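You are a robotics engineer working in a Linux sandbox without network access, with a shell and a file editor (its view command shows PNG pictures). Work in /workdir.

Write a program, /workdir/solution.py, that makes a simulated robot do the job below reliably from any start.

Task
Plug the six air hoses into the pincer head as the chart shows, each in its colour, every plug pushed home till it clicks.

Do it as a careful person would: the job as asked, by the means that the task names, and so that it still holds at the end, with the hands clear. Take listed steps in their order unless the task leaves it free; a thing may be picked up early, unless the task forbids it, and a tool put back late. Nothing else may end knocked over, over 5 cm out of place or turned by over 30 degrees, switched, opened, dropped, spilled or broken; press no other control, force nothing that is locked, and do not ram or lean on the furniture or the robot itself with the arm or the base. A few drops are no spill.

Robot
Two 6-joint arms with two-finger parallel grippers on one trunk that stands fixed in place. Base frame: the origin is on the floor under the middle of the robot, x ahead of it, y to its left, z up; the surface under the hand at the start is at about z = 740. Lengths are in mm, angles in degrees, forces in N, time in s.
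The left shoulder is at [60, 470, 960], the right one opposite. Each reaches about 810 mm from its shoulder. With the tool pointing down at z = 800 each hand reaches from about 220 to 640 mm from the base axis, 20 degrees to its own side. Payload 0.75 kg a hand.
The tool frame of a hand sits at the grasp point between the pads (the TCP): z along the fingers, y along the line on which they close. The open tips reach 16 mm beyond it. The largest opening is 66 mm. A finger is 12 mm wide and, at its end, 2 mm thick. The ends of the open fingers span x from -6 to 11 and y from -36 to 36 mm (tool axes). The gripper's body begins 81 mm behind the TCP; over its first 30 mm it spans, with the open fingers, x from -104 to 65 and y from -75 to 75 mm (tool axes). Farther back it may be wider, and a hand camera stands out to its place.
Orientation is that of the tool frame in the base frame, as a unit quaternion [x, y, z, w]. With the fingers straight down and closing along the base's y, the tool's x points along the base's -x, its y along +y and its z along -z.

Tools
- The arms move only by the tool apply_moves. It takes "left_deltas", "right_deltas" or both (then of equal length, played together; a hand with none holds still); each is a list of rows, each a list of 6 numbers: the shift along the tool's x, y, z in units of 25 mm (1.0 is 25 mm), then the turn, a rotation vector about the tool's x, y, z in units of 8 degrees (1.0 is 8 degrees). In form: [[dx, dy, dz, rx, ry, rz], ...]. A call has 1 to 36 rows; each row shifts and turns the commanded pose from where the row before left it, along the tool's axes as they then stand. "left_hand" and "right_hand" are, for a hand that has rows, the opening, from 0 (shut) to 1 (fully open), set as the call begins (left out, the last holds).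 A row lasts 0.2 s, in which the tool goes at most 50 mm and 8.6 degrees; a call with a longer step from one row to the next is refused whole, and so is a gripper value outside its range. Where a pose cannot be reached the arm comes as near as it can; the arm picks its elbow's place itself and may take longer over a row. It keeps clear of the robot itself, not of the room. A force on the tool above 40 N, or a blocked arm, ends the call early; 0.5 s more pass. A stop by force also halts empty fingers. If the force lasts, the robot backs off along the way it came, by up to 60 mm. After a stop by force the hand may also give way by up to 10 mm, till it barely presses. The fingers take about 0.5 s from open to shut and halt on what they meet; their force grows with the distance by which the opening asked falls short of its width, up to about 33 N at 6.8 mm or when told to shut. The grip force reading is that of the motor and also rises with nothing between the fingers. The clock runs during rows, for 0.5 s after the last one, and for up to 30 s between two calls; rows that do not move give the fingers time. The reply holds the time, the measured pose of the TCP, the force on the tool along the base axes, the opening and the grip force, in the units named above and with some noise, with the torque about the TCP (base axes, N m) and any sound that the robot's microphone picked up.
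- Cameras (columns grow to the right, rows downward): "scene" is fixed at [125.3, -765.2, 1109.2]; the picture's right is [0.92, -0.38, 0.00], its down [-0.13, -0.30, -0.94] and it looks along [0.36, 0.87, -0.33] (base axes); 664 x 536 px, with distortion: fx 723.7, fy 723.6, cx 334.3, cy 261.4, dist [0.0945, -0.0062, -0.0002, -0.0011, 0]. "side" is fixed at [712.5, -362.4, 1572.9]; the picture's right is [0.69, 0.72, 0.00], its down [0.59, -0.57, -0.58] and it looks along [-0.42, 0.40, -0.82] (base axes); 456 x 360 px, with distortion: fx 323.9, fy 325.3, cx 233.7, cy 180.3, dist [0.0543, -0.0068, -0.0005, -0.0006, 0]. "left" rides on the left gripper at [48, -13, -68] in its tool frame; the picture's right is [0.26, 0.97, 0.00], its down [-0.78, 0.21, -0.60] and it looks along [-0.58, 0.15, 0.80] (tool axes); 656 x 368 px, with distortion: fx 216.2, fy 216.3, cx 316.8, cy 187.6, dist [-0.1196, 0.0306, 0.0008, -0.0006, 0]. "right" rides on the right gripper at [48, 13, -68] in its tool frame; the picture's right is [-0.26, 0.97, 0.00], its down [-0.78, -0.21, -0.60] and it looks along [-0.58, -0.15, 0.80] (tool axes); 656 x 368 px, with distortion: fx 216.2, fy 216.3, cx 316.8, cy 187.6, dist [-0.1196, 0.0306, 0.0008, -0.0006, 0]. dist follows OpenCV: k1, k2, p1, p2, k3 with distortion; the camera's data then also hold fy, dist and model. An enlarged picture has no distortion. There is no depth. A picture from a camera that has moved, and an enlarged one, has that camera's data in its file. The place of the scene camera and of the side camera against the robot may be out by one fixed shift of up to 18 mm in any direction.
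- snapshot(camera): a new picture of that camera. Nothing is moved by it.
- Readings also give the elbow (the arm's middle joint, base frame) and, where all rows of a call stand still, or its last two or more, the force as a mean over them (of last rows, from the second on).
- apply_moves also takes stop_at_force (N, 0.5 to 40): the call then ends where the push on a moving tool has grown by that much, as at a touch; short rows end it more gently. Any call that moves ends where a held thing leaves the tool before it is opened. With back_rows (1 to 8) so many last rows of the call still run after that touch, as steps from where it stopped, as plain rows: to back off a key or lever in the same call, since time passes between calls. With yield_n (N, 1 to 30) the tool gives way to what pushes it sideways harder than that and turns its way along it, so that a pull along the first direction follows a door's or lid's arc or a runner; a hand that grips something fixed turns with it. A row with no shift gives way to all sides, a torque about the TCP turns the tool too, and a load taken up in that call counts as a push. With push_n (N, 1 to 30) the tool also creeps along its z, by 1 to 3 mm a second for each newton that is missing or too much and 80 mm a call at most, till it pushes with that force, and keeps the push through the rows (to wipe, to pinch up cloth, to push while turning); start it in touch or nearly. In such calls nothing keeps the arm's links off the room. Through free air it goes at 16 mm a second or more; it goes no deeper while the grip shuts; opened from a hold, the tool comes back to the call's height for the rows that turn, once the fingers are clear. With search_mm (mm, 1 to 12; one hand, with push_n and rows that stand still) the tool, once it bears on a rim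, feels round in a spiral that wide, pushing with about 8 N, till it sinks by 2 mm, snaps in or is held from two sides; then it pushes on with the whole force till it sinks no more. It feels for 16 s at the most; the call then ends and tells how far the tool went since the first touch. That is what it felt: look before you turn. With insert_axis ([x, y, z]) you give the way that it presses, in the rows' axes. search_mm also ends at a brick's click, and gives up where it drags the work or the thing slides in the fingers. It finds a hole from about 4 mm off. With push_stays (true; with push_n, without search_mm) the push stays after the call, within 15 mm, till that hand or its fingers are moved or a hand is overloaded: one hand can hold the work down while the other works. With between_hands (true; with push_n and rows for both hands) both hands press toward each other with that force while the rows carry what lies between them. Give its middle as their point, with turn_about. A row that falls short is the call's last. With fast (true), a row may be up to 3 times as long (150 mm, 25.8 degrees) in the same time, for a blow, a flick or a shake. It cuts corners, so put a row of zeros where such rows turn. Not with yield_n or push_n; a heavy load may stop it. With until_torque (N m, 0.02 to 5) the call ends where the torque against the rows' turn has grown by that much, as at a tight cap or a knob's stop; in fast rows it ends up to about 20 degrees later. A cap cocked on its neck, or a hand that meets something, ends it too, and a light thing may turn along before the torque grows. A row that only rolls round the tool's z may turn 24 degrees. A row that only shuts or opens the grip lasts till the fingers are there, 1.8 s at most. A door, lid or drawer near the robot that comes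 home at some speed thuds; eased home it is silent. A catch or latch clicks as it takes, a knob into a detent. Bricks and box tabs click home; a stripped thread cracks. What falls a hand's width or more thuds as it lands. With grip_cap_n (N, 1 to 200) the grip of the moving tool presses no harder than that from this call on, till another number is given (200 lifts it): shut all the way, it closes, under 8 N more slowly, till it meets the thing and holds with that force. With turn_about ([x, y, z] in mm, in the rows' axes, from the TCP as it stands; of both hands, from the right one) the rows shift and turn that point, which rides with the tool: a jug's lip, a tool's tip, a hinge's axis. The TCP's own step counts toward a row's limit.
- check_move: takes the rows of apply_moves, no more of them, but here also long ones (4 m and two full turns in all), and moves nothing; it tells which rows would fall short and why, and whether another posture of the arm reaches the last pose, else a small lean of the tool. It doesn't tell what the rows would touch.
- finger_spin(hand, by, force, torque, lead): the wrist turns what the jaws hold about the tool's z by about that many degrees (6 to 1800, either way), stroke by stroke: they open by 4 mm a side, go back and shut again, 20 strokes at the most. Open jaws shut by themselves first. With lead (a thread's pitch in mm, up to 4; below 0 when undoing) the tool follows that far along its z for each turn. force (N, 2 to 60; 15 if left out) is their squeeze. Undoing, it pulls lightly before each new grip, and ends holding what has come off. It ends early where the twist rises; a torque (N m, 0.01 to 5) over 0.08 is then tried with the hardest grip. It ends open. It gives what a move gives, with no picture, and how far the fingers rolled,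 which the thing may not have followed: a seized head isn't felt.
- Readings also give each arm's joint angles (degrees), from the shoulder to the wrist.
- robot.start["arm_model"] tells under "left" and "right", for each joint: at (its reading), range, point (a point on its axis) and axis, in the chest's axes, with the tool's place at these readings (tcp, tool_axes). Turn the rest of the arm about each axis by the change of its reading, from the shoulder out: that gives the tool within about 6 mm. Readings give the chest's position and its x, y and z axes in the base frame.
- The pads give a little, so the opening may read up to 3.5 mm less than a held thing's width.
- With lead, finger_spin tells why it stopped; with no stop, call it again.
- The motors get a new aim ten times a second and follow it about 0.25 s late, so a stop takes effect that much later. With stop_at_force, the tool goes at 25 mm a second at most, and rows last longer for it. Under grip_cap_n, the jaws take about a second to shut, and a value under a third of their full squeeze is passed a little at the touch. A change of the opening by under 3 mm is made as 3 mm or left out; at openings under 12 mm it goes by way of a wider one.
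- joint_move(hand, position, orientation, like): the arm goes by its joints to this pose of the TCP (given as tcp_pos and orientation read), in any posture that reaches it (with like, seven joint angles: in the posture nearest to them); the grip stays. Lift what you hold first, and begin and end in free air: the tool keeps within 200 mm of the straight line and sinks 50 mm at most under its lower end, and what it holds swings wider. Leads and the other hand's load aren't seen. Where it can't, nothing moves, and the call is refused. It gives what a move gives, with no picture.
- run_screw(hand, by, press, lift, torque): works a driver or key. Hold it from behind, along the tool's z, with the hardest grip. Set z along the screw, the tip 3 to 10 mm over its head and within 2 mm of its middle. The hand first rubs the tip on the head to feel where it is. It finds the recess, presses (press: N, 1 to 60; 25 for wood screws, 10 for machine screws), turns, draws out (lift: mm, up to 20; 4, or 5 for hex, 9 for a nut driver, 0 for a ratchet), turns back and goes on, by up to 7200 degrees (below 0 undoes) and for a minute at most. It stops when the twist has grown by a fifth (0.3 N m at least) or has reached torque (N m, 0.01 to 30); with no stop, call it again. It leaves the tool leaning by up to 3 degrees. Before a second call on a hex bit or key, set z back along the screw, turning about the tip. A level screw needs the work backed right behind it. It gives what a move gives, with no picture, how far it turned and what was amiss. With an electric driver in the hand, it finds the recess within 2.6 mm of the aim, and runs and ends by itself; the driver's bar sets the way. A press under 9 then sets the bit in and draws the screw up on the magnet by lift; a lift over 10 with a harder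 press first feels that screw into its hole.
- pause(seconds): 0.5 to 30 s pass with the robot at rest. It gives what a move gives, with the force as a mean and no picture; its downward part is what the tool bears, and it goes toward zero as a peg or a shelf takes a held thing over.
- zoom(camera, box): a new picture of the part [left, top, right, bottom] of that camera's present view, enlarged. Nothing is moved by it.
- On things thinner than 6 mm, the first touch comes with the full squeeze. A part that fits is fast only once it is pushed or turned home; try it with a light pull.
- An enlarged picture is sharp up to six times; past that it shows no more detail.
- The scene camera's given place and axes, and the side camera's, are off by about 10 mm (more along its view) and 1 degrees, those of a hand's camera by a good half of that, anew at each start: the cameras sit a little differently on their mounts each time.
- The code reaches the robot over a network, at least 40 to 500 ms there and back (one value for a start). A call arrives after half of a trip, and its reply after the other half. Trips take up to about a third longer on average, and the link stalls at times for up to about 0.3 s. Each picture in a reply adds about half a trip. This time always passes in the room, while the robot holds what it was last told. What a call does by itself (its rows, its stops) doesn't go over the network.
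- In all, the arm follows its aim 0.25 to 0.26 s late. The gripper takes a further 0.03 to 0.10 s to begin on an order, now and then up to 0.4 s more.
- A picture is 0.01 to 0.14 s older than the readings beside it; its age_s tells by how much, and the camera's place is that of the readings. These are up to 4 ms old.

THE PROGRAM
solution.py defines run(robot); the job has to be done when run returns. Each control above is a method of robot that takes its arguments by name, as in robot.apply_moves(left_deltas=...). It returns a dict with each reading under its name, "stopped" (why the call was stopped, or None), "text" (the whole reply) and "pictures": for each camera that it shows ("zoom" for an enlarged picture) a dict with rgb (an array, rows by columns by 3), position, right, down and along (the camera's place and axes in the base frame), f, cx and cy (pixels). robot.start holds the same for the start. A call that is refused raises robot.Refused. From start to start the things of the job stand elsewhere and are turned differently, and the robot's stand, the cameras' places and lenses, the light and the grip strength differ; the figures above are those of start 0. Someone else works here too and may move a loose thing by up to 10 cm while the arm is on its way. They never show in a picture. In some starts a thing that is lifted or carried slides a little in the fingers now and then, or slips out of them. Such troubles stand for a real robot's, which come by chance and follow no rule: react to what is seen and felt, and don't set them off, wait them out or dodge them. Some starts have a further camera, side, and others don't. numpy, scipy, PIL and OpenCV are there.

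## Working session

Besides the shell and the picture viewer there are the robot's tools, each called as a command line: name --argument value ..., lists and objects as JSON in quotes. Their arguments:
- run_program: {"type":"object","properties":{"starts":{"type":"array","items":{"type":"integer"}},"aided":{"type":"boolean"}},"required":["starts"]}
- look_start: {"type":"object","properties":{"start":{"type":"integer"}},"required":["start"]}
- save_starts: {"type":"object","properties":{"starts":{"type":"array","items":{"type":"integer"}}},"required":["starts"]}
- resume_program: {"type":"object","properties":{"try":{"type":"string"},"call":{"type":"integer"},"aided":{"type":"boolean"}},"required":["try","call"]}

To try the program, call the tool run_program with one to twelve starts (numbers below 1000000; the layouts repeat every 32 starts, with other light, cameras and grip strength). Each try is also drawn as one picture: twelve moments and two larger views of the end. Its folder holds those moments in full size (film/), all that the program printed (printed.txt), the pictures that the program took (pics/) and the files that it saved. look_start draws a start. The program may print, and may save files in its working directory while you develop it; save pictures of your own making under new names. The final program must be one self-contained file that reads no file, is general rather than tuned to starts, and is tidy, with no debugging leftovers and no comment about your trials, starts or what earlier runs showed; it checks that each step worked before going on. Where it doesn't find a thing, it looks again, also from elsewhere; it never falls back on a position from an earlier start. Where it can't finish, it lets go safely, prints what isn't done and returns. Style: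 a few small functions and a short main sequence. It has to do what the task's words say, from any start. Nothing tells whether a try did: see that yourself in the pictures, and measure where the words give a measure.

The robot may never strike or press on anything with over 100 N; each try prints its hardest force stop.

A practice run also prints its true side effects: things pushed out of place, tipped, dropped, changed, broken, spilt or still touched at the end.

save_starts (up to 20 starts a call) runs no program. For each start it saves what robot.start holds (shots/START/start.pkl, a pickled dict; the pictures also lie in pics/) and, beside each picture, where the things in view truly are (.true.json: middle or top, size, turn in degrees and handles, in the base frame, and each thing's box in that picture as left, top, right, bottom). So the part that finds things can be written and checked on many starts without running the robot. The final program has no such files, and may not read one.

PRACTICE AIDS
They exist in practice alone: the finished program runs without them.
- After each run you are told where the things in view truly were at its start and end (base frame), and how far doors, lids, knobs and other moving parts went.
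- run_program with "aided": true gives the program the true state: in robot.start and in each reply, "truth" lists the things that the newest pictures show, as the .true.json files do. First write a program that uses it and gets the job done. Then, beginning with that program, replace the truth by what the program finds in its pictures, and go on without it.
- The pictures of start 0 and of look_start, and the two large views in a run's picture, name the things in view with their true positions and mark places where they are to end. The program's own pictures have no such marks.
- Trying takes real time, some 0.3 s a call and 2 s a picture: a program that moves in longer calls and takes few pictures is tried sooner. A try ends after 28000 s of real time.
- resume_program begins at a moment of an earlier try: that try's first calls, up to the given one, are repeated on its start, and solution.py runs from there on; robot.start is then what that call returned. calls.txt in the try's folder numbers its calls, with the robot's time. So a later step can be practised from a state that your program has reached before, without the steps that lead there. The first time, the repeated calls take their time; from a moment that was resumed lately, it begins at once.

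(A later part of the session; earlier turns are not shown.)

run_program --starts '[21,1,18,3,13,15,2,14,31,17,4,5]' --aided true

```text
start 21: the program ran to its end; ended at 1855 s after 719 calls; force stops 0; side effects: none; picture: runs/043_start21/film.png
truly, at the start (base frame, mm): blue air hose middle [315.0, 206.0, 743.0]; blue hose plug middle [306.0, 105.0, 747.0], turned 8.0 degrees; blue hose plug middle [349.0, 110.0, 747.0], turned 8.0 degrees; red air hose middle [393.0, 208.0, 743.0]; red hose plug middle [431.0, 115.0, 747.0], turned 36.0 degrees; red hose plug middle [467.0, 140.0, 747.0], turned -146.0 degrees; red air hose middle [671.0, 192.0, 743.0]; red hose plug middle [599.0, 121.0, 747.0], turned -32.0 degrees; red hose plug middle [636.0, 97.0, 747.0], turned 147.0 degrees; red air hose middle [314.0, -433.0, 743.0]; red hose plug middle [301.0, -333.0, 747.0], turned 174.0 degrees; red hose plug middle [345.0, -337.0, 747.0], turned 174.0 degrees; blue air hose middle [376.0, -393.0, 743.0]; blue hose plug middle [381.0, -292.0, 747.0], turned 159.0 degrees; blue hose plug middle [424.0, -304.0, 747.0], turned -15.0 degrees; blue air hose middle [632.0, -390.0, 743.0]
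truly, at the end (base frame, mm): blue air hose middle [456.0, -146.0, 880.0]; blue hose plug middle [520.0, -100.0, 791.0], turned 85.0 degrees; blue hose plug middle [388.0, -160.0, 791.0], turned 178.0 degrees; red air hose middle [442.0, -155.0, 881.0]; red hose plug middle [455.0, -195.0, 791.0], turned 117.0 degrees; red hose plug middle [388.0, -120.0, 791.0], turned 148.0 degrees; red air hose middle [423.0, -47.0, 880.0]; red hose plug middle [455.0, -5.0, 791.0], turned -5.0 degrees; red hose plug middle [388.0, -40.0, 791.0], turned 55.0 degrees; red air hose middle [455.0, -45.0, 849.0]; red hose plug middle [455.0, -100.0, 791.0], turned 77.0 degrees; red hose plug middle [388.0, -80.0, 791.0], turned 92.0 degrees; blue air hose middle [461.0, 0.0, 885.0]; blue hose plug middle [520.0, -5.0, 791.0], turned 75.0 degrees; blue hose plug middle [388.0, 0.0, 791.0], turned 1.0 degrees; blue air hose middle [458.0, -150.0, 859.0]
3 True; 5 True; 2 True; 1 True; 6 True; 4 True;

start 1: the program ran to its end; ended at 1956 s after 705 calls; force stops 0; side effects: none; picture: runs/043_start1/film.png
truly, at the start (base frame, mm): blue air hose middle [288.0, 377.0, 743.0]; blue hose plug middle [311.0, 278.0, 747.0], turned -154.0 degrees; blue hose plug middle [350.0, 297.0, 747.0], turned -154.0 degrees; red air hose middle [469.0, 446.0, 745.0]; red hose plug middle [456.0, 343.0, 747.0], turned -178.0 degrees; red hose plug middle [502.0, 353.0, 747.0], turned -160.0 degrees; red air hose middle [525.0, 412.0, 743.0]; red hose plug middle [544.0, 314.0, 747.0], turned -155.0 degrees; red hose plug middle [585.0, 330.0, 747.0], turned -158.0 degrees; red air hose middle [389.0, -232.0, 743.0]; red hose plug middle [362.0, -134.0, 747.0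], turned -179.0 degrees; red hose plug middle [406.0, -132.0, 747.0], turned -178.0 degrees; blue air hose middle [494.0, -216.0, 743.0]; blue hose plug middle [449.0, -126.0, 747.0], turned -176.0 degrees; blue hose plug middle [491.0, -115.0, 747.0], turned 15.0 degrees; blue air hose middle [646.0, -199.0, 743.0]
truly, at the end (base frame, mm): blue air hose middle [516.0, 30.0, 805.0]; blue hose plug middle [570.0, 100.0, 791.0], turned 80.0 degrees; blue hose plug middle [438.0, 40.0, 791.0], turned -180.0 degrees; red air hose middle [490.0, 43.0, 881.0]; red hose plug middle [505.0, 5.0, 791.0], turned 92.0 degrees; red hose plug middle [438.0, 80.0, 791.0], turned 171.0 degrees; red air hose middle [485.0, 121.0, 839.0]; red hose plug middle [505.0, 195.0, 791.0], turned 114.0 degrees; red hose plug middle [438.0, 160.0, 791.0], turned 33.0 degrees; red air hose middle [483.0, 128.0, 886.0]; red hose plug middle [505.0, 100.0, 791.0], turned 86.0 degrees; red hose plug middle [438.0, 120.0, 791.0], turned 38.0 degrees; blue air hose middle [513.0, 178.0, 879.0]; blue hose plug middle [570.0, 195.0, 791.0], turned 63.0 degrees; blue hose plug middle [438.0, 200.0, 791.0], turned -43.0 degrees; blue air hose middle [504.0, 54.0, 850.0]
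3 True; 5 True; 2 True; 1 True; 4 True; 6 True;

start 18: the program ran to its end; ended at 1635 s after 658 calls; force stops 0; side effects: none; picture: runs/043_start18/film.png
truly, at the start (base frame, mm): blue air hose middle [259.0, 260.0, 743.0]; blue hose plug middle [255.0, 158.0, 747.0], turned 11.0 degrees; blue hose plug middle [298.0, 166.0, 747.0], turned 11.0 degrees; red air hose middle [397.0, 313.0, 743.0]; red hose plug middle [417.0, 214.0, 747.0], turned 25.0 degrees; red hose plug middle [457.0, 232.0, 747.0], turned -156.0 degrees; red air hose middle [683.0, 300.0, 743.0]; red hose plug middle [623.0, 219.0, 747.0], turned -23.0 degrees; red hose plug middle [663.0, 201.0, 747.0], turned 156.0 degrees; red air hose middle [248.0, -240.0, 743.0]; red hose plug middle [253.0, -139.0, 747.0], turned 160.0 degrees; red hose plug middle [296.0, -150.0, 747.0], turned 164.0 degrees; blue air hose middle [386.0, -333.0, 743.0]; blue hose plug middle [378.0, -232.0, 747.0], turned 161.0 degrees; blue hose plug middle [422.0, -239.0, 747.0], turned -8.0 degrees; blue air hose middle [600.0, -312.0, 743.0]
truly, at the end (base frame, mm): blue air hose middle [474.0, -66.0, 817.0]; blue hose plug middle [520.0, 0.0, 791.0], turned 92.0 degrees; blue hose plug middle [388.0, -60.0, 791.0], turned 171.0 degrees; red air hose middle [443.0, -52.0, 880.0]; red hose plug middle [455.0, -95.0, 791.0], turned 104.0 degrees; red hose plug middle [388.0, -20.0, 791.0], turned 175.0 degrees; red air hose middle [440.0, 30.0, 853.0]; red hose plug middle [455.0, 95.0, 791.0], turned -8.0 degrees; red hose plug middle [388.0, 60.0, 791.0], turned 74.0 degrees; red air hose middle [404.0, 5.0, 886.0]; red hose plug middle [455.0, 0.0, 792.0], turned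 74.0 degrees; red hose plug middle [388.0, 20.0, 792.0], turned 29.0 degrees; blue air hose middle [461.0, 107.0, 884.0]; blue hose plug middle [520.0, 95.0, 791.0], turned 64.0 degrees; blue hose plug middle [388.0, 100.0, 791.0], turned 28.0 degrees; blue air hose middle [453.0, -48.0, 855.0]
3 True; 5 True; 2 True; 1 True; 4 True; 6 True;

start 3: the program ran to its end; ended at 1939 s after 752 calls; force stops 3, the hardest at 51 N; side effects: none; picture: runs/043_start3/film.png
truly, at the start (base frame, mm): blue air hose middle [258.0, 281.0, 743.0]; blue hose plug middle [206.0, 194.0, 747.0], turned -17.0 degrees; blue hose plug middle [248.0, 180.0, 747.0], turned -17.0 degrees; red air hose middle [391.0, 291.0, 743.0]; red hose plug middle [328.0, 212.0, 747.0], turned -25.0 degrees; red hose plug middle [368.0, 192.0, 747.0], turned 154.0 degrees; red air hose middle [495.0, 304.0, 743.0]; red hose plug middle [465.0, 207.0, 747.0], turned -4.0 degrees; red hose plug middle [509.0, 204.0, 747.0], turned 175.0 degrees; red air hose middle [235.0, -405.0, 743.0]; red hose plug middle [217.0, -299.0, 747.0], turned 180.0 degrees; red hose plug middle [265.0, -314.0, 747.0], turned 177.0 degrees; blue air hose middle [333.0, -343.0, 743.0]; blue hose plug middle [321.0, -241.0, 747.0], turned 177.0 degrees; blue hose plug middle [363.0, -250.0, 747.0], turned -7.0 degrees; blue air hose middle [420.0, -408.0, 743.0]
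truly, at the end (base frame, mm): blue air hose middle [403.0, -119.0, 876.0]; blue hose plug middle [470.0, -145.0, 791.0], turned 99.0 degrees; blue hose plug middle [338.0, -150.0, 791.0], turned 136.0 degrees; red air hose middle [372.0, -115.0, 884.0]; red hose plug middle [405.0, -145.0, 791.0], turned 78.0 degrees; red hose plug middle [338.0, -70.0, 791.0], turned -166.0 degrees; red air hose middle [375.0, -65.0, 883.0]; red hose plug middle [405.0, -50.0, 791.0], turned 110.0 degrees; red hose plug middle [338.0, -30.0, 791.0], turned 94.0 degrees; red air hose middle [379.0, 30.0, 888.0]; red hose plug middle [405.0, 45.0, 791.0], turned 62.0 degrees; red hose plug middle [338.0, 10.0, 791.0], turned 46.0 degrees; blue air hose middle [411.0, 39.0, 878.0]; blue hose plug middle [470.0, 45.0, 791.0], turned 66.0 degrees; blue hose plug middle [338.0, 50.0, 791.0], turned -12.0 degrees; blue air hose middle [392.0, -106.0, 847.0]
3 True; 5 True; 2 True; 1 True; hose 6: stopped in row 20 (left hand): the held thing left t
hose 6: stopped in row 6 (right hand): the force on the tool
6 True; 4 True;

start 13: the program ran to its end; ended at 1887 s after 799 calls; force stops 1, the hardest at 46 N; side effects: none; picture: runs/043_start13/film.png
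truly, at the start (base frame, mm): blue air hose middle [252.0, 329.0, 743.0]; blue hose plug middle [261.0, 227.0, 747.0], turned 18.0 degrees; blue hose plug middle [303.0, 241.0, 747.0], turned 19.0 degrees; red air hose middle [465.0, 308.0, 745.0]; red hose plug middle [392.0, 237.0, 747.0], turned -52.0 degrees; red hose plug middle [432.0, 212.0, 747.0], turned -15.0 degrees; red air hose middle [447.0, 312.0, 744.0]; red hose plug middle [498.0, 224.0, 747.0], turned -62.0 degrees; red hose plug middle [529.0, 257.0, 747.0], turned -99.0 degrees; red air hose middle [365.0, -336.0, 744.0]; red hose plug middle [304.0, -254.0, 747.0], turned 24.0 degrees; red hose plug middle [343.0, -238.0, 747.0], turned -116.0 degrees; blue air hose middle [400.0, -324.0, 744.0]; blue hose plug middle [404.0, -224.0, 747.0], turned -13.0 degrees; blue hose plug middle [446.0, -234.0, 747.0], turned -16.0 degrees; blue air hose middle [547.0, -346.0, 743.0]
truly, at the end (base frame, mm): blue air hose middle [461.0, -106.0, 885.0]; blue hose plug middle [520.0, -95.0, 791.0], turned 111.0 degrees; blue hose plug middle [388.0, -100.0, 791.0], turned 149.0 degrees; red air hose middle [433.0, -50.0, 879.0]; red hose plug middle [388.0, -20.0, 791.0], turned 30.0 degrees; red hose plug middle [455.0, -95.0, 791.0], turned -70.0 degrees; red air hose middle [393.0, -32.0, 809.0]; red hose plug middle [455.0, 0.0, 791.0], turned -14.0 degrees; red hose plug middle [388.0, 20.0, 791.0], turned 14.0 degrees; red air hose middle [428.0, 83.0, 888.0]; red hose plug middle [455.0, 95.0, 791.0], turned 85.0 degrees; red hose plug middle [388.0, 60.0, 791.0], turned 31.0 degrees; blue air hose middle [462.0, 104.0, 884.0]; blue hose plug middle [520.0, 95.0, 791.0], turned 64.0 degrees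; blue hose plug middle [388.0, 100.0, 791.0], turned 20.0 degrees; blue air hose middle [452.0, -6.0, 877.0]
3 True; 5 True; hose 2: stopped in row 4 (left hand): the force on the tool 
hose 2: the plug in port 2 did not click
hose 2: the plug in port 2 did not click
2 True; 1 True; 4 True; 6 True;

start 15: the program ran to its end; ended at 1549 s after 650 calls; force stops 0; side effects: none; picture: runs/043_start15/film.png
truly, at the start (base frame, mm): blue air hose middle [235.0, 223.0, 743.0]; blue hose plug middle [231.0, 121.0, 747.0], turned 11.0 degrees; blue hose plug middle [274.0, 129.0, 747.0], turned 11.0 degrees; red air hose middle [356.0, 194.0, 743.0]; red hose plug middle [316.0, 101.0, 747.0], turned -10.0 degrees; red hose plug middle [359.0, 93.0, 747.0], turned 169.0 degrees; red air hose middle [567.0, 156.0, 743.0]; red hose plug middle [583.0, 56.0, 747.0], turned 22.0 degrees; red hose plug middle [624.0, 72.0, 747.0], turned -159.0 degrees; red air hose middle [325.0, -418.0, 743.0]; red hose plug middle [260.0, -340.0, 747.0], turned -154.0 degrees; red hose plug middle [299.0, -319.0, 747.0], turned -153.0 degrees; blue air hose middle [422.0, -452.0, 745.0]; blue hose plug middle [360.0, -368.0, 747.0], turned 28.0 degrees; blue hose plug middle [408.0, -354.0, 747.0], turned 15.0 degrees; blue air hose middle [446.0, -400.0, 744.0]
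truly, at the end (base frame, mm): blue air hose middle [413.0, -220.0, 849.0]; blue hose plug middle [470.0, -195.0, 791.0], turned 95.0 degrees; blue hose plug middle [338.0, -200.0, 791.0], turned -127.0 degrees; red air hose middle [383.0, -155.0, 884.0]; red hose plug middle [405.0, -195.0, 791.0], turned 107.0 degrees; red hose plug middle [338.0, -120.0, 791.0], turned 157.0 degrees; red air hose middle [391.0, -55.0, 816.0]; red hose plug middle [338.0, -80.0, 791.0], turned 84.0 degrees; red hose plug middle [405.0, -100.0, 791.0], turned 72.0 degrees; red air hose middle [388.0, -34.0, 884.0]; red hose plug middle [405.0, -6.0, 791.0], turned 62.0 degrees; red hose plug middle [338.0, -40.0, 791.0], turned -9.0 degrees; blue air hose middle [412.0, -1.0, 884.0]; blue hose plug middle [470.0, -5.0, 791.0], turned 68.0 degrees; blue hose plug middle [338.0, 0.0, 791.0], turned -6.0 degrees; blue air hose middle [403.0, -106.0, 877.0]
3 True; 5 True; 2 True; 1 True; 6 True; 4 True;

start 2: the program ran to its end; ended at 1594 s after 664 calls; force stops 0; side effects: none; picture: runs/043_start2/film.png
truly, at the start (base frame, mm): blue air hose middle [315.0, 229.0, 746.0]; blue hose plug middle [230.0, 178.0, 747.0], turned 140.0 degrees; blue hose plug middle [270.0, 133.0, 747.0], turned 146.0 degrees; red air hose middle [342.0, 248.0, 743.0]; red hose plug middle [366.0, 150.0, 747.0], turned 26.0 degrees; red hose plug middle [405.0, 170.0, 747.0], turned -156.0 degrees; red air hose middle [500.0, 228.0, 743.0]; red hose plug middle [474.0, 130.0, 747.0], turned -2.0 degrees; red hose plug middle [518.0, 129.0, 747.0], turned 177.0 degrees; red air hose middle [271.0, -391.0, 743.0]; red hose plug middle [248.0, -292.0, 747.0], turned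 179.0 degrees; red hose plug middle [292.0, -291.0, 747.0], turned 180.0 degrees; blue air hose middle [357.0, -409.0, 743.0]; blue hose plug middle [333.0, -311.0, 747.0], turned 171.0 degrees; blue hose plug middle [377.0, -310.0, 747.0], turned 2.0 degrees; blue air hose middle [503.0, -423.0, 743.0]
truly, at the end (base frame, mm): blue air hose middle [411.0, -237.0, 860.0]; blue hose plug middle [469.0, -195.0, 791.0], turned 103.0 degrees; blue hose plug middle [339.0, -200.0, 791.0], turned 156.0 degrees; red air hose middle [387.0, -157.0, 882.0]; red hose plug middle [405.0, -195.0, 791.0], turned 116.0 degrees; red hose plug middle [338.0, -120.0, 791.0], turned 155.0 degrees; red air hose middle [370.0, -136.0, 861.0]; red hose plug middle [405.0, -100.0, 791.0], turned 112.0 degrees; red hose plug middle [338.0, -80.0, 791.0], turned 89.0 degrees; red air hose middle [387.0, -32.0, 884.0]; red hose plug middle [405.0, -5.0, 791.0], turned 62.0 degrees; red hose plug middle [338.0, -40.0, 791.0], turned -6.0 degrees; blue air hose middle [412.0, -1.0, 884.0]; blue hose plug middle [470.0, -5.0, 791.0], turned 67.0 degrees; blue hose plug middle [338.0, 0.0, 791.0], turned -6.0 degrees; blue air hose middle [385.0, -161.0, 841.0]
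3 True; 5 True; 2 True; 1 True; 6 True; 4 True;

start 14: the program ran to its end; ended at 1494 s after 621 calls; force stops 0; side effects: none; picture: runs/043_start14/film.png
truly, at the start (base frame, mm): blue air hose middle [353.0, 342.0, 743.0]; blue hose plug middle [313.0, 248.0, 747.0], turned -10.0 degrees; blue hose plug middle [356.0, 240.0, 747.0], turned -10.0 degrees; red air hose middle [441.0, 288.0, 743.0]; red hose plug middle [421.0, 189.0, 747.0], turned 2.0 degrees; red hose plug middle [465.0, 190.0, 747.0], turned -179.0 degrees; red air hose middle [566.0, 345.0, 743.0]; red hose plug middle [547.0, 246.0, 747.0], turned 2.0 degrees; red hose plug middle [590.0, 248.0, 747.0], turned -179.0 degrees; red air hose middle [345.0, -243.0, 743.0]; red hose plug middle [270.0, -178.0, 747.0], turned -145.0 degrees; red hose plug middle [304.0, -149.0, 747.0], turned -148.0 degrees; blue air hose middle [418.0, -299.0, 746.0]; blue hose plug middle [409.0, -200.0, 747.0], turned -169.0 degrees; blue hose plug middle [445.0, -210.0, 747.0], turned 171.0 degrees; blue air hose middle [531.0, -357.0, 743.0]
truly, at the end (base frame, mm): blue air hose middle [461.0, -105.0, 885.0]; blue hose plug middle [520.0, -95.0, 791.0], turned 105.0 degrees; blue hose plug middle [388.0, -100.0, 791.0], turned 154.0 degrees; red air hose middle [436.0, -51.0, 883.0]; red hose plug middle [455.0, -94.0, 791.0], turned 106.0 degrees; red hose plug middle [388.0, -20.0, 791.0], turned 172.0 degrees; red air hose middle [424.0, -12.0, 884.0]; red hose plug middle [455.0, 0.0, 791.0], turned 102.0 degrees; red hose plug middle [388.0, 20.0, 791.0], turned 96.0 degrees; red air hose middle [433.0, 99.0, 881.0]; red hose plug middle [455.0, 95.0, 791.0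], turned 76.0 degrees; red hose plug middle [388.0, 60.0, 791.0], turned 11.0 degrees; blue air hose middle [452.0, 83.0, 876.0]; blue hose plug middle [520.0, 95.0, 791.0], turned -108.0 degrees; blue hose plug middle [388.0, 100.0, 791.0], turned -150.0 degrees; blue air hose middle [459.0, -25.0, 882.0]
3 True; 5 True; 2 True; 1 True; 4 True; 6 True;

start 31: the program ran to its end; ended at 1732 s after 696 calls; force stops 0; side effects: none; picture: runs/043_start31/film.png
truly, at the start (base frame, mm): blue air hose middle [361.0, 474.0, 746.0]; blue hose plug middle [310.0, 386.0, 747.0], turned -30.0 degrees; blue hose plug middle [356.0, 372.0, 747.0], turned -137.0 degrees; red air hose middle [386.0, 439.0, 743.0]; red hose plug middle [423.0, 345.0, 747.0], turned 36.0 degrees; red hose plug middle [459.0, 370.0, 747.0], turned -149.0 degrees; red air hose middle [476.0, 398.0, 743.0]; red hose plug middle [508.0, 301.0, 747.0], turned 34.0 degrees; red hose plug middle [544.0, 325.0, 747.0], turned -148.0 degrees; red air hose middle [279.0, -215.0, 743.0]; red hose plug middle [252.0, -117.0, 747.0], turned -179.0 degrees; red hose plug middle [296.0, -115.0, 747.0], turned -178.0 degrees; blue air hose middle [444.0, -191.0, 743.0]; blue hose plug middle [408.0, -97.0, 747.0], turned 178.0 degrees; blue hose plug middle [451.0, -90.0, 747.0], turned 9.0 degrees; blue air hose middle [586.0, -219.0, 743.0]
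truly, at the end (base frame, mm): blue air hose middle [461.0, 5.0, 885.0]; blue hose plug middle [520.0, 5.0, 791.0], turned 107.0 degrees; blue hose plug middle [388.0, 0.0, 791.0], turned -172.0 degrees; red air hose middle [434.0, 45.0, 884.0]; red hose plug middle [455.0, 6.0, 791.0], turned 101.0 degrees; red hose plug middle [388.0, 80.0, 791.0], turned 179.0 degrees; red air hose middle [421.0, 89.0, 884.0]; red hose plug middle [455.0, 100.0, 791.0], turned 96.0 degrees; red hose plug middle [388.0, 120.0, 791.0], turned 96.0 degrees; red air hose middle [437.0, 168.0, 884.0]; red hose plug middle [455.0, 195.0, 791.0], turned 73.0 degrees; red hose plug middle [388.0, 160.0, 791.0], turned -37.0 degrees; blue air hose middle [462.0, 179.0, 879.0]; blue hose plug middle [520.0, 195.0, 791.0], turned 63.0 degrees; blue hose plug middle [388.0, 200.0, 791.0], turned -59.0 degrees; blue air hose middle [458.0, 76.0, 882.0]
3 True; 5 True; 2 True; 1 True; 4 True; 6 True;

start 17: the program ran to its end; ended at 1724 s after 692 calls; force stops 0; side effects: none; picture: runs/043_start17/film.png
truly, at the start (base frame, mm): blue air hose middle [337.0, 259.0, 743.0]; blue hose plug middle [332.0, 158.0, 747.0], turned 10.0 degrees; blue hose plug middle [375.0, 165.0, 747.0], turned 11.0 degrees; red air hose middle [521.0, 307.0, 743.0]; red hose plug middle [474.0, 218.0, 747.0], turned -15.0 degrees; red hose plug middle [516.0, 206.0, 747.0], turned 164.0 degrees; red air hose middle [644.0, 253.0, 743.0]; red hose plug middle [592.0, 167.0, 747.0], turned -18.0 degrees; red hose plug middle [634.0, 153.0, 747.0], turned 161.0 degrees; red air hose middle [407.0, -363.0, 746.0]; red hose plug middle [357.0, -272.0, 747.0], turned -160.0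 degrees; red hose plug middle [393.0, -266.0, 747.0], turned -159.0 degrees; blue air hose middle [468.0, -367.0, 744.0]; blue hose plug middle [456.0, -267.0, 747.0], turned 175.0 degrees; blue hose plug middle [498.0, -270.0, 747.0], turned 176.0 degrees; blue air hose middle [617.0, -369.0, 743.0]
truly, at the end (base frame, mm): blue air hose middle [507.0, -129.0, 881.0]; blue hose plug middle [570.0, -145.0, 791.0], turned 67.0 degrees; blue hose plug middle [438.0, -150.0, 791.0], turned -132.0 degrees; red air hose middle [480.0, -71.0, 878.0]; red hose plug middle [505.0, -50.0, 791.0], turned 99.0 degrees; red hose plug middle [438.0, -30.0, 791.0], turned 102.0 degrees; red air hose middle [470.0, -115.0, 886.0]; red hose plug middle [505.0, -145.0, 791.0], turned 66.0 degrees; red hose plug middle [438.0, -70.0, 791.0], turned 178.0 degrees; red air hose middle [482.0, 24.0, 887.0]; red hose plug middle [505.0, 45.0, 791.0], turned 77.0 degrees; red hose plug middle [438.0, 10.0, 791.0], turned -5.0 degrees; blue air hose middle [508.0, 44.0, 884.0]; blue hose plug middle [438.0, 50.0, 791.0], turned -165.0 degrees; blue hose plug middle [570.0, 45.0, 791.0], turned -105.0 degrees; blue air hose middle [489.0, -32.0, 844.0]
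3 True; 5 True; 2 True; 1 True; 6 True; 4 True;

start 4: the program ran to its end; ended at 1525 s after 642 calls; force stops 0; side effects: none; picture: runs/043_start4/film.png
truly, at the start (base frame, mm): blue air hose middle [332.0, 282.0, 744.0]; blue hose plug middle [267.0, 204.0, 747.0], turned -29.0 degrees; blue hose plug middle [305.0, 184.0, 747.0], turned -28.0 degrees; red air hose middle [352.0, 370.0, 743.0]; red hose plug middle [386.0, 275.0, 747.0], turned 33.0 degrees; red hose plug middle [423.0, 298.0, 747.0], turned -148.0 degrees; red air hose middle [525.0, 390.0, 743.0]; red hose plug middle [500.0, 292.0, 747.0], turned -1.0 degrees; red hose plug middle [544.0, 291.0, 747.0], turned 178.0 degrees; red air hose middle [308.0, -181.0, 743.0]; red hose plug middle [254.0, -95.0, 747.0], turned -162.0 degrees; red hose plug middle [295.0, -80.0, 747.0], turned -161.0 degrees; blue air hose middle [450.0, -248.0, 743.0]; blue hose plug middle [431.0, -148.0, 747.0], turned 168.0 degrees; blue hose plug middle [475.0, -150.0, 747.0], turned -1.0 degrees; blue air hose middle [520.0, -295.0, 743.0]
truly, at the end (base frame, mm): blue air hose middle [461.0, -52.0, 884.0]; blue hose plug middle [520.0, -45.0, 791.0], turned 106.0 degrees; blue hose plug middle [388.0, -50.0, 791.0], turned -178.0 degrees; red air hose middle [443.0, 74.0, 828.0]; red hose plug middle [455.0, 144.0, 791.0], turned 101.0 degrees; red hose plug middle [388.0, 110.0, 791.0], turned -176.0 degrees; red air hose middle [432.0, -6.0, 884.0]; red hose plug middle [455.0, -45.0, 791.0], turned 93.0 degrees; red hose plug middle [388.0, 30.0, 791.0], turned 180.0 degrees; red air hose middle [445.0, 101.0, 867.0]; red hose plug middle [455.0, 50.0, 791.0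], turned 78.0 degrees; red hose plug middle [388.0, 70.0, 791.0], turned 32.0 degrees; blue air hose middle [463.0, 133.0, 880.0]; blue hose plug middle [520.0, 144.0, 791.0], turned 62.0 degrees; blue hose plug middle [388.0, 150.0, 791.0], turned -59.0 degrees; blue air hose middle [455.0, 38.0, 879.0]
3 True; 5 True; 2 True; 1 True; 4 True; 6 True;

start 5: the program ran to its end; ended at 1653 s after 684 calls; force stops 0; side effects: none; picture: runs/043_start5/film.png
truly, at the start (base frame, mm): blue air hose middle [450.0, 422.0, 745.0]; blue hose plug middle [390.0, 339.0, 747.0], turned -30.0 degrees; blue hose plug middle [432.0, 322.0, 747.0], turned -22.0 degrees; red air hose middle [401.0, 354.0, 743.0]; red hose plug middle [372.0, 257.0, 747.0], turned 162.0 degrees; red hose plug middle [416.0, 254.0, 747.0], turned 1.0 degrees; red air hose middle [550.0, 383.0, 743.0]; red hose plug middle [531.0, 284.0, 747.0], turned 2.0 degrees; red hose plug middle [574.0, 285.0, 747.0], turned -179.0 degrees; red air hose middle [356.0, -249.0, 743.0]; red hose plug middle [342.0, -149.0, 747.0], turned 174.0 degrees; red hose plug middle [386.0, -152.0, 747.0], turned 175.0 degrees; blue air hose middle [493.0, -263.0, 743.0]; blue hose plug middle [485.0, -162.0, 747.0], turned 162.0 degrees; blue hose plug middle [528.0, -168.0, 747.0], turned -7.0 degrees; blue air hose middle [630.0, -259.0, 743.0]
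truly, at the end (base frame, mm): blue air hose middle [497.0, -4.0, 856.0]; blue hose plug middle [438.0, -50.0, 791.0], turned -174.0 degrees; blue hose plug middle [570.0, -45.0, 791.0], turned 77.0 degrees; red air hose middle [483.0, -12.0, 883.0]; red hose plug middle [505.0, -45.0, 791.0], turned 91.0 degrees; red hose plug middle [438.0, 30.0, 791.0], turned 173.0 degrees; red air hose middle [485.0, 28.0, 877.0]; red hose plug middle [505.0, 50.0, 791.0], turned 93.0 degrees; red hose plug middle [438.0, 70.0, 791.0], turned 99.0 degrees; red air hose middle [497.0, 89.0, 866.0]; red hose plug middle [505.0, 145.0, 791.0], turned 90.0 degrees; red hose plug middle [438.0, 110.0, 791.0], turned -28.0 degrees; blue air hose middle [507.0, 104.0, 852.0]; blue hose plug middle [570.0, 145.0, 791.0], turned 76.0 degrees; blue hose plug middle [438.0, 150.0, 791.0], turned -62.0 degrees; blue air hose middle [502.0, 41.0, 878.0]
3 True; 5 True; 2 True; 1 True; 4 True; 6 True;
```

```bash
cd /workdir && ls && wc -l src/* && cat mk.sh && cat e_full.py && cat devrun.py
```

```text
__pycache__
base.py
cal0.py
cn.sh
dev.py
devrun.py
e.py
e_full.py
e_hook.py
e_res.py
entry.py
exp0.py
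heads.pkl
kin.py
kv.py
lag.py
lg.sh
lib.py
log.txt
m1.py
mk.sh
mont.py
old
pairs.py
pics
pk.py
plan_test.py
plot.py
pushes.py
ring.py
runs
seq.py
shots
show.py
solution.py
src
start0
t.py
t2.py
t_reach.py
tr.sh
truth.py
v
vis0.py
vis1.py
   28 src/00_head.py
   52 src/10_geo.py
   54 src/20_kin.py
  151 src/30_arm.py
   84 src/40_view.py
   84 src/50_plug.py
  111 src/60_cell.py
   64 src/65_find.py
  110 src/68_plan.py
  151 src/70_pick.py
  162 src/75_insert.py
   85 src/80_job.py
 1136 total
#!/bin/bash
# dev build: library + helpers + experiment
cd /workdir; cat src/[0-8]*.py devrun.py ${1:-e.py} > solution.py; python3 -m py_compile solution.py


def run(robot):
    arms = fresh(robot)
    set_up(arms)
    dump(arms)
    hoses = work_order(arms)
    for i, hose in enumerate(hoses):
        log('HOSE', hose, arms['left'].reply['time_s'])
        done = connect(arms, hoses[i:])
        print(hose[0], done, end='; ')
        if not done: break
        for _ in range(3):
            try:
                park(*arms.values()); break
            except Trouble as t:
                log('TROUBLE park', t); back_off(arms)
        peek(arms['left'], [50, 0, 30], 170)


FIXED = {}


def dump(arms, name='st.pkl', extra=None):
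    pickle.dump(({s: (a.base, a.offsets, a.mount, a.nominal_mount, {k: a.lens[k] for k in ('rgb', 'f', 'cx', 'cy', 'position', 'right', 'down', 'along')}, a.gaps) for s, a in arms.items()}, FIXED, extra), open(name, 'wb'))


def restore(robot, name):
    st, fixed, extra = pickle.load(open(name, 'rb')); FIXED.update(fixed)
    robot.start['pictures'] = {s: v[4] for s, v in st.items()}
    arms = both_arms(robot)
    for s, a in arms.items(): a.base, a.offsets, a.mount, a.nominal_mount, _, a.gaps = st[s]; a.read(robot.start)
    return arms if extra is None else (arms, extra)


def fresh(robot):
    FIXED.update({k: {n: v[n] for n in ('rgb', 'f', 'cx', 'cy', 'position', 'right', 'down', 'along')} for k, v in robot.start['pictures'].items() if k in ('side', 'scene')})
    return both_arms(robot)


def peek(arm, c, half=200, cam=None):
    cam = cam or ('side' if 'side' in FIXED else 'scene'); c = apply(inv(arm.base), np.array(c, float))
    sc = FIXED[cam]; u = View(sc, None, camera_pose(sc)).project(c); k = half * sc['f'] / norm(c - sc['position']); h, w = sc['rgb'].shape[:2]
    return arm.robot.zoom(camera=cam, box=[max(0, int(u[0] - k)), max(0, int(u[1] - .8 * k)), min(w, int(u[0] + k)), min(h, int(u[1] + .8 * k))])


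def plain(x):
    if isinstance(x, Plug): return dict(colour=x.colour, centre=x.centre, axis=x.axis, score=x.score)
    return [plain(y) for y in x] if isinstance(x, (list, tuple)) else x


def unplain(x):
    if isinstance(x, dict): return Plug(**x)
    return [unplain(y) for y in x] if isinstance(x, (list, tuple)) else x


def keep(view, tag, *extra):
    with open('views.pks', 'ab') as f: pickle.dump((tag, cv2.imencode('.jpg', view.rgb[:, :, ::-1], [1, 97, cv2.IMWRITE_JPEG_SAMPLING_FACTOR, cv2.IMWRITE_JPEG_SAMPLING_FACTOR_444])[1], view.f, view.centre, view.pose, plain(extra)), f)
    return view


def views(path):
    out = []
    if path.endswith('pkl'):
        return [(tag, View(dict(rgb=cv2.imdecode(png, 1), f=f, cx=c[0], cy=c[1]), None, pose), extra) for tag, png, f, c, pose, extra in pickle.load(open(path, 'rb'))]
    with open(sorted(glob.glob('/workdir/runs/' + path + '*/views.pks'), key=len)[0], 'rb') as file:
        while file.peek(1):
            tag, png, f, c, pose, extra = pickle.load(file)
            out.append((tag, View(dict(rgb=cv2.imdecode(png, 1)[:, :, ::-1].copy(), f=f, cx=c[0], cy=c[1]), None, pose), unplain(extra)))
    return out


def draw(view, c, d=None, im=None, col=(0, 255, 0)):
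    if d is None: c, d = c.centre, c.axis
    im = view.rgb.copy() if im is None else im
    for u in view.project(on_plug(view.eye, c, d, plug_edges())): cv2.circle(im, tuple((u * 16).astype(int)), 14, col, -1, 16, 4)
    return im
```

```bash
cd /workdir && cat src/00_head.py src/10_geo.py src/20_kin.py src/30_arm.py src/40_view.py
```

```text
import contextlib
import functools

import cv2
import numpy as np
from scipy.optimize import least_squares, linear_sum_assignment
from scipy.spatial.transform import Rotation
import pickle  #D
np.set_printoptions(suppress=True, precision=1, linewidth=200)  #D
LOG = open('log.txt', 'a')  #D
def log(*a): print(*a, file=LOG, flush=True)  #D

# The chart in working order: the middle pincer first, and red before the blue that arches over it.
CHART = [("3", "TOE red"), ("5", "TOE blue"), ("2", "LEFT red"), ("1", "LEFT blue"), ("4", "RIGHT red"), ("6", "RIGHT blue")]
SPARE = "4"  # while it is free, a plug can stand in this port to change hands

# The head's frame: origin in the middle of the numbered row, x towards the pincers, z up.
PORTS = {str(i + 1): (0, 100 - 40 * i) for i in range(6)}
PORTS.update({f"{name} {colour}": (x, y) for colour, x in (("red", 67), ("blue", 132))
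              for name, y in (("LEFT", 95), ("TOE", 0), ("RIGHT", -95))})
PORTS = {name: np.array([x, y, 0.0]) for name, (x, y) in PORTS.items()}
HOLES = np.array(list(PORTS.values()))
TABLE = -43.0
# Solid parts as (x from, x to, y from, y to, top).
BLOCKS = np.array([(-52, 215, -148, 148, -35), (-47, 16, -118, 118, 0)]
                  + [(50, 148, y - 18, y + 18, 0) for y in (-95, 0, 95)]
                  + [(148, 215, y - 14, y + 14, -6) for y in (-95, 0, 95)], float)
CHART_ROOM = np.array([(x, 450, -260, 260, top) for x, top in ((255, 55), (295, 155), (335, 240))], float)


# ---------------------------------------------------------------- geometry

X, Y, Z = np.eye(3)


def frame(R=np.eye(3), p=(0, 0, 0)):
    M = np.eye(4)
    M[:3, :3], M[:3, 3] = R, p
    return M


def inv(M):
    return frame(M[:3, :3].T, -M[:3, :3].T @ M[:3, 3])


def rot(axis, degrees=1):
    return cv2.Rodrigues(np.radians(degrees) * np.asarray(axis, float))[0]


def to_vec(M):
    return np.r_[M[:3, 3], np.degrees(cv2.Rodrigues(M[:3, :3])[0].ravel())]


def from_vec(v):
    return frame(rot(v[3:]), v[:3])


def apply(M, points):
    return np.asarray(points) @ M[:3, :3].T + M[:3, 3]


def shifted(M, v):
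    return frame(M[:3, :3], M[:3, 3] + v)


def norm(v):
    return np.linalg.norm(v, axis=-1)


def unit(v):
    return v / (norm(v)[..., None] + 1e-12)


def heading(v):
    return np.degrees(np.arctan2(v[1], v[0]))


def leaning(yaw, tilt, roll=0):
    """Fingers down, leaning by tilt towards yaw; the camera is underneath at roll 0, on top at 180."""
    return rot(Z, yaw) @ rot(Y, -tilt) @ np.diag([-1.0, 1, -1]) @ rot(Z, roll)


# ---------------------------------------------------------------- kinematics

SIGN = {"left": -1, "right": 1}
UPPER, FORE, HAND = np.hypot(300, 60), 300.0, 199.7
LOW, HIGH = np.array([[-170, -100, 5, -168, 12, -168], [170, 68, 172, 168, 121, 168.0]])
REACH = 596
STAND = np.array([172, 825])  # the robot's own stand reaches this far ahead and this high
STIFFNESS = np.array([50, 270, 225, 45, 45, 15.0])


def shoulder(side):
    return np.array([60, -470 * SIGN[side], 960.0])


def forward(side, q):
    s = SIGN[side]
    upper = rot(Z, s * q[0]) @ rot(Y, q[1])
    fore = upper @ rot(Y, q[2])
    R = fore @ rot(Z, s * q[3]) @ rot(Y, q[4]) @ rot(Z, s * q[5])
    return frame(R, shoulder(side) + upper @ [60, 0, 300] + FORE * fore[:, 2] + HAND * R[:, 2])


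def inverse(side, M):
    """Joint angles with the elbow up and the wrist unflipped; a pose too far away is approached."""
    s, w = SIGN[side], M[:3, 3] - HAND * M[:3, 2] - shoulder(side)
    d = min(norm(w), REACH + 6)
    zenith = np.arctan2(norm(w[:2]), w[2])
    upper = np.degrees(zenith - np.arccos((UPPER ** 2 + d * d - FORE ** 2) / (2 * UPPER * d)) - np.arctan(0.2))
    fore = np.degrees(zenith + np.arccos((FORE ** 2 + d * d - UPPER ** 2) / (2 * FORE * d)))
    R = (rot(Z, heading(w)) @ rot(Y, fore)).T @ M[:3, :3]
    return np.array([s * heading(w), upper, fore - upper, s * heading(R[:2, 2]),
                     np.degrees(np.arccos(np.clip(R[2, 2], -1, 1))), s * heading(R[2, :2] * [-1, 1])])


def lead_for(side, q, point, force):
    """Degrees by which the joints must be aimed ahead for a point of the tool to push with this force."""
    torques = [(apply(forward(side, q + e), point) - apply(forward(side, q - e), point)) @ force / 1000 / np.radians(2)
               for e in np.eye(6)]
    return np.degrees(torques / STIFFNESS)


@functools.lru_cache
def hand_outline(opening):
    """Points on the hand's outer edges in the tool frame."""
    w, edges = opening / 2, []
    for y in (-27, 0, 27):
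        edges += [[(-40, y, -80), (-104, y, -98), (-116, y, -121), (-75, y, -140), (-35, y, -200)],
                  [(30, y, -75), (54, y, -72), (62, y, -83), (35, y, -200)]]
    for s, t in ((1, 1), (1, -1), (-1, 1), (-1, -1)):
        edges += [[(4 + 5 * t, s * (w + 2), 16), (3 + 13 * t, s * (w + 13), -13), (28 * t, s * (w + 21), -50),
                   (24 * t, 77 * s, -73), (24 * t, 77 * s, -99)], [(4 + 5 * t, s * w, 16), (28 * t, s * w, -50)]]
    return np.vstack([np.linspace(a, b, 6) for edge in edges for a, b in zip(edge, edge[1:])])


# ---------------------------------------------------------------- arms

class Trouble(Exception):
    """A step did not work out."""


def camera_pose(picture):
    U, _, V = np.linalg.svd(np.array([picture["right"], picture["down"], picture["along"]]).T)
    return frame(U @ V, picture["position"])


class Arm:
    """One arm in the head's frame. Its true pose is the reading corrected by the calibration."""

    def __init__(self, robot, side, plugged):
        self.robot, self.side, self.sign, self.plugged = robot, side, SIGN[side], plugged
        self.lens, self.gaps = robot.start["pictures"][side], [np.zeros(3)]
        self.read(robot.start)
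        self.base, self.offsets = frame(p=(-400, 0, TABLE - 740)), np.zeros(6)
        turn = inv(self.tcp) @ camera_pose(self.lens)
        self.mount = self.nominal_mount = frame(turn[:3, :3], (47.5, 12.6 * self.sign, -67.6))
        self.other = self.held = self.port = self.pushing = None
        self.misses = []

    def read(self, reply):
        """Take in a reply. The TCP's reading is shifted to agree with the places that pictures give."""
        turn = Rotation.from_quat(reply[self.side + "_orientation"]).as_matrix()
        self.tcp = frame(turn, reply[self.side + "_tcp_pos"])
        self.reading = inverse(self.side, shifted(self.tcp, np.median(self.gaps, 0)))
        self.force = np.array(reply.get(self.side + "_mean force", reply[self.side + "_contact_force"]))
        self.width = reply[self.side + "_gripper_width"]
        self.reply = reply

    @property
    def q(self):
        return self.reading + self.offsets

    @property
    def pose(self):
        return self.at(self.q)

    @property
    def plug(self):
        """The held plug in the head's frame (held is the same in the tool's frame)."""
        return self.held.moved(self.pose)

    def at(self, q):
        return self.base @ forward(self.side, q)

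    def joints(self, M):
        return inverse(self.side, inv(self.base) @ M)

    def azimuth(self, point):
        """The heading from the shoulder to a point."""
        return heading(point - apply(self.base, shoulder(self.side)))

    def room(self, M):
        """About how many degrees the arm is from a joint limit or from its stand; negative if out of reach."""
        reading = self.joints(M) - self.offsets
        stretch = REACH - norm(apply(inv(self.base) @ M, -HAND * Z) - shoulder(self.side))
        stand = (apply(forward(self.side, reading), hand_outline(66))[:, [0, 2]] - STAND).max(1).min()
        return min((reading - LOW).min(), (HIGH - reading).min(), stretch / 2, stand / 2)

    def with_wrist(self, q, position):
        """Keep the wrist angles of q and bring the TCP to position with the first three joints."""
        q = q.copy()
        for _ in range(10):
            q[:3] += 0.7 * (self.joints(frame(self.at(q)[:3, :3], position)) - q)[:3]
        return q

    def rows(self, waypoints, step, start=None):
        """Rows through joint waypoints. Starting from the measured pose takes up what the joints lag."""
        rows, q0 = [], self.reading if start is None else start - self.offsets
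        for q1 in np.reshape(waypoints, (-1, 6)) - self.offsets:
            gap = to_vec(inv(forward(self.side, q0)) @ forward(self.side, q1))
            n = int(max(norm(gap[:3]) / step, norm(gap[3:]) / 6.5, abs(q1 - q0).max() / 10)) + 1
            poses = [forward(self.side, q) for q in np.linspace(q0, q1, n + 1)]
            rows += [(to_vec(inv(a) @ b) / [25, 25, 25, 8, 8, 8]).tolist() for a, b in zip(poses, poses[1:])]
            q0 = q1
        self.target = self.at(q0 + self.offsets)[:3, 3]  #D
        return rows

    def play(self, waypoints, opening=None, still=1, step=30, start=None):
        options = {} if opening is None else {self.side + "_hand": opening / 66}
        send({self: self.rows(waypoints, step, start)}, still, **options)

    def line(self, M):
        """Joint waypoints that take the TCP along a straight line."""
        gap = to_vec(inv(self.pose) @ M)
        n = int(max(norm(gap[:3]) / 20, norm(gap[3:]) / 6)) + 1
        return [self.joints(self.pose @ from_vec(gap * k / n)) for k in range(1, n + 1)]

    def straight(self, M, **options):
        self.play(self.line(M), **options)

    def settle(self, M, tolerance=1.0, tries=5):
        """Reach M precisely. Every joint arrives the way it turns in a descent, so its friction repeats."""
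        q = self.joints(M)
        rise = self.joints(shifted(M, 8 * Z)) - q
        back = q + rise + np.where(abs(rise) > 0.05, np.sign(rise), -1) * [1.2, 1.0, 0.9, 1.0, 1.0, 1.0]
        for attempt in range(tries):
            start = self.q if attempt < 2 else (self.q + q) / 2
            self.play([back, back, *np.linspace(back, q, 4)], start=start)
            if norm((self.pose[:3, 3] - M[:3, 3]) * [1, 1, 0.6]) < tolerance:
                break

    def zoom(self, box):
        """An undistorted picture with the calibrated camera pose."""
        picture = self.robot.zoom(camera=self.side, box=[int(b) for b in box])["pictures"]["zoom"]
        tcp = camera_pose(picture) @ inv(self.nominal_mount)
        self.gaps.append(tcp[:3, 3] - self.tcp[:3, 3])
        reading = inverse(self.side, tcp)
        return View(picture, reading, self.at(reading + self.offsets) @ self.mount)

    def look(self, point, radius):
        """An enlarged picture round a point."""
        p = apply(inv(self.pose @ self.mount), point)
        rows, columns = self.lens["rgb"].shape[:2]
        half = np.clip(radius * self.lens["f"] / p[2], 55, 240) * np.array([1, rows / columns])
        middle = p[:2] / p[2] * self.lens["f"] + [self.lens["cx"], self.lens["cy"]]
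        middle = np.clip(middle, half, [columns, rows] - half)
        return self.zoom(np.r_[middle - half, middle + half])


def send(rows, still=1, **options):
    """Play the rows of one arm or of both. A stop, or a plug that is no longer held, is trouble."""
    first = next(iter(rows))
    count = max(map(len, rows.values())) + still
    for i in range(0, count, 36):
        deltas = {arm.side + "_deltas": (own + [[0.0] * 6] * count)[i:min(i + 36, count)] for arm, own in rows.items()}
        reply = first.robot.apply_moves(**deltas, **options)
        for arm in (first, first.other):
            arm.read(reply)
        odd = [l for l in reply['text'].split('\n') if not l.startswith(('time_s', 'left_', 'right_', 'chest', 'left joints', 'right joints'))]  #D
        for a in rows: log('  ', a.side[0], reply['time_s'], 'p', a.pose[:3, 3], 'e', a.pose[:3, 3] - a.target, 'F', a.force, 'q', a.q.round().astype(int), 'w', a.width, reply['stopped'] or '', *odd)  #D
        if "snap" in reply["text"] and first.pushing:
            first.plugged[first.pushing] = True
        lost = [arm for arm in (first, first.other) if arm.held and arm.width < 8]
        for arm in lost:
            arm.held = None
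        if lost or reply["stopped"]:
            raise Trouble(reply["stopped"] or "a plug slipped out of the fingers")


def both_arms(robot):
    plugged = {}  # the ports with a plug in them, and whether it has clicked
    left, right = Arm(robot, "left", plugged), Arm(robot, "right", plugged)
    left.other, right.other = right, left
    return {"left": left, "right": right}


# ---------------------------------------------------------------- pictures

class View:
    """A picture and the pose of the camera that took it."""

    def __init__(self, picture, reading, pose):
        self.rgb, self.f = picture["rgb"], picture["f"]
        self.centre = np.array([picture["cx"], picture["cy"]])
        self.reading, self.pose = reading, pose
        self.smooth = cv2.GaussianBlur(self.rgb.astype(np.float32), (0, 0), 0.8)

    @property
    def eye(self):
        return self.pose[:3, 3]

    def project(self, points, pose=None):
        p = apply(inv(self.pose if pose is None else pose), points)
        return p[..., :2] / np.maximum(p[..., 2:], 1) * self.f + self.centre

    def rays(self, pixels):
        p = (np.asarray(pixels, float) - self.centre) / self.f
        return np.concatenate([p, np.ones_like(p[..., :1])], -1) @ self.pose[:3, :3].T

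    def on_level(self, pixels, z):
        d = self.rays(pixels)
        return self.eye + d * (z - self.eye[2]) / d[..., 2:]

    def sample(self, pixels, image=None):
        """Colours (or another image) at these pixels; NaN outside the picture."""
        image = self.smooth if image is None else image
        u = pixels.reshape(-1, pixels.shape[-2], 2).astype(np.float32)
        parts = [cv2.remap(image, v, None, cv2.INTER_LINEAR, borderValue=(np.nan,) * 3)
                 for v in np.array_split(u, len(u) // 30000 + 1)]
        return np.concatenate(parts).reshape(pixels.shape[:-1] + image.shape[2:])


def dark_spots(view, size=27):
    """Centres of small, dark, elliptical spots."""
    grey = cv2.GaussianBlur(view.rgb.astype(np.float32).max(2), (0, 0), 0.7)
    around = cv2.morphologyEx(grey, cv2.MORPH_CLOSE, cv2.getStructuringElement(cv2.MORPH_ELLIPSE, (size, size)))
    mask = ((grey < 0.68 * around) & (around > 50)).astype(np.uint8)
    spots = []
    for contour in cv2.findContours(mask, cv2.RETR_LIST, cv2.CHAIN_APPROX_NONE)[0]:
        if len(contour) >= 8:
            middle, (a, b), _ = cv2.fitEllipse(contour)
            if 0.3 * b < a and b < size and abs(cv2.contourArea(contour) / (np.pi * a * b / 4) - 1) < 0.1:
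                spots.append(middle)
    return np.reshape(spots, (-1, 2))


def match_holes(view, camera, spots, index):
    """Refine the camera's pose in the head's frame, given the spot that shows each hole (-1: none)."""
    seen = index >= 0
    fit = least_squares(lambda v: (view.project(HOLES[seen], camera @ from_vec(v)) - spots[index[seen]]).ravel(),
                        np.zeros(6), loss="soft_l1", f_scale=0.4)
    camera = camera @ from_vec(fit.x)
    gaps = norm(view.project(HOLES, camera)[:, None] - spots)
    return camera, np.where(gaps.min(1) < 1.5, gaps.argmin(1), -1)


def find_head(view):
    """The camera's pose in the head's frame from the pattern of the ports, or None."""
    spots = dark_spots(view)
    if len(spots) < 6:
        return None
    seen = view.on_level(spots, 0) @ [1, 1j, 0]
    model, matches = HOLES @ [1, 1j, 0], set()
    for a, b in zip(*np.triu_indices(len(model), 1)):
        scale = (seen - seen[:, None]) / (model[b] - model[a])
        for i, j in zip(*np.nonzero((abs(abs(scale) - 1) < 0.22) & (abs(np.angle(scale)) < 0.5))):
            gaps = abs((seen[i] + scale[i, j] * (model - model[a]))[:, None] - seen)
            matches.add((np.clip(1 - gaps.min(1) / 8, 0, 1).sum(), tuple(np.where(gaps.min(1) < 8, gaps.argmin(1), -1))))
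    best, most = None, 5
    for index in list(dict.fromkeys(index for _, index in sorted(matches, reverse=True)))[:5]:
        camera, index = view.pose, np.array(index)
        for _ in range(2):
            if (index >= 0).sum() >= 5:
                camera, index = match_holes(view, camera, spots, index)
        found = index >= 0
        if found.sum() > most and found[6:].sum() >= 2 and found[:6].sum() >= 2:
            best, most = camera, found.sum()
    return best
```

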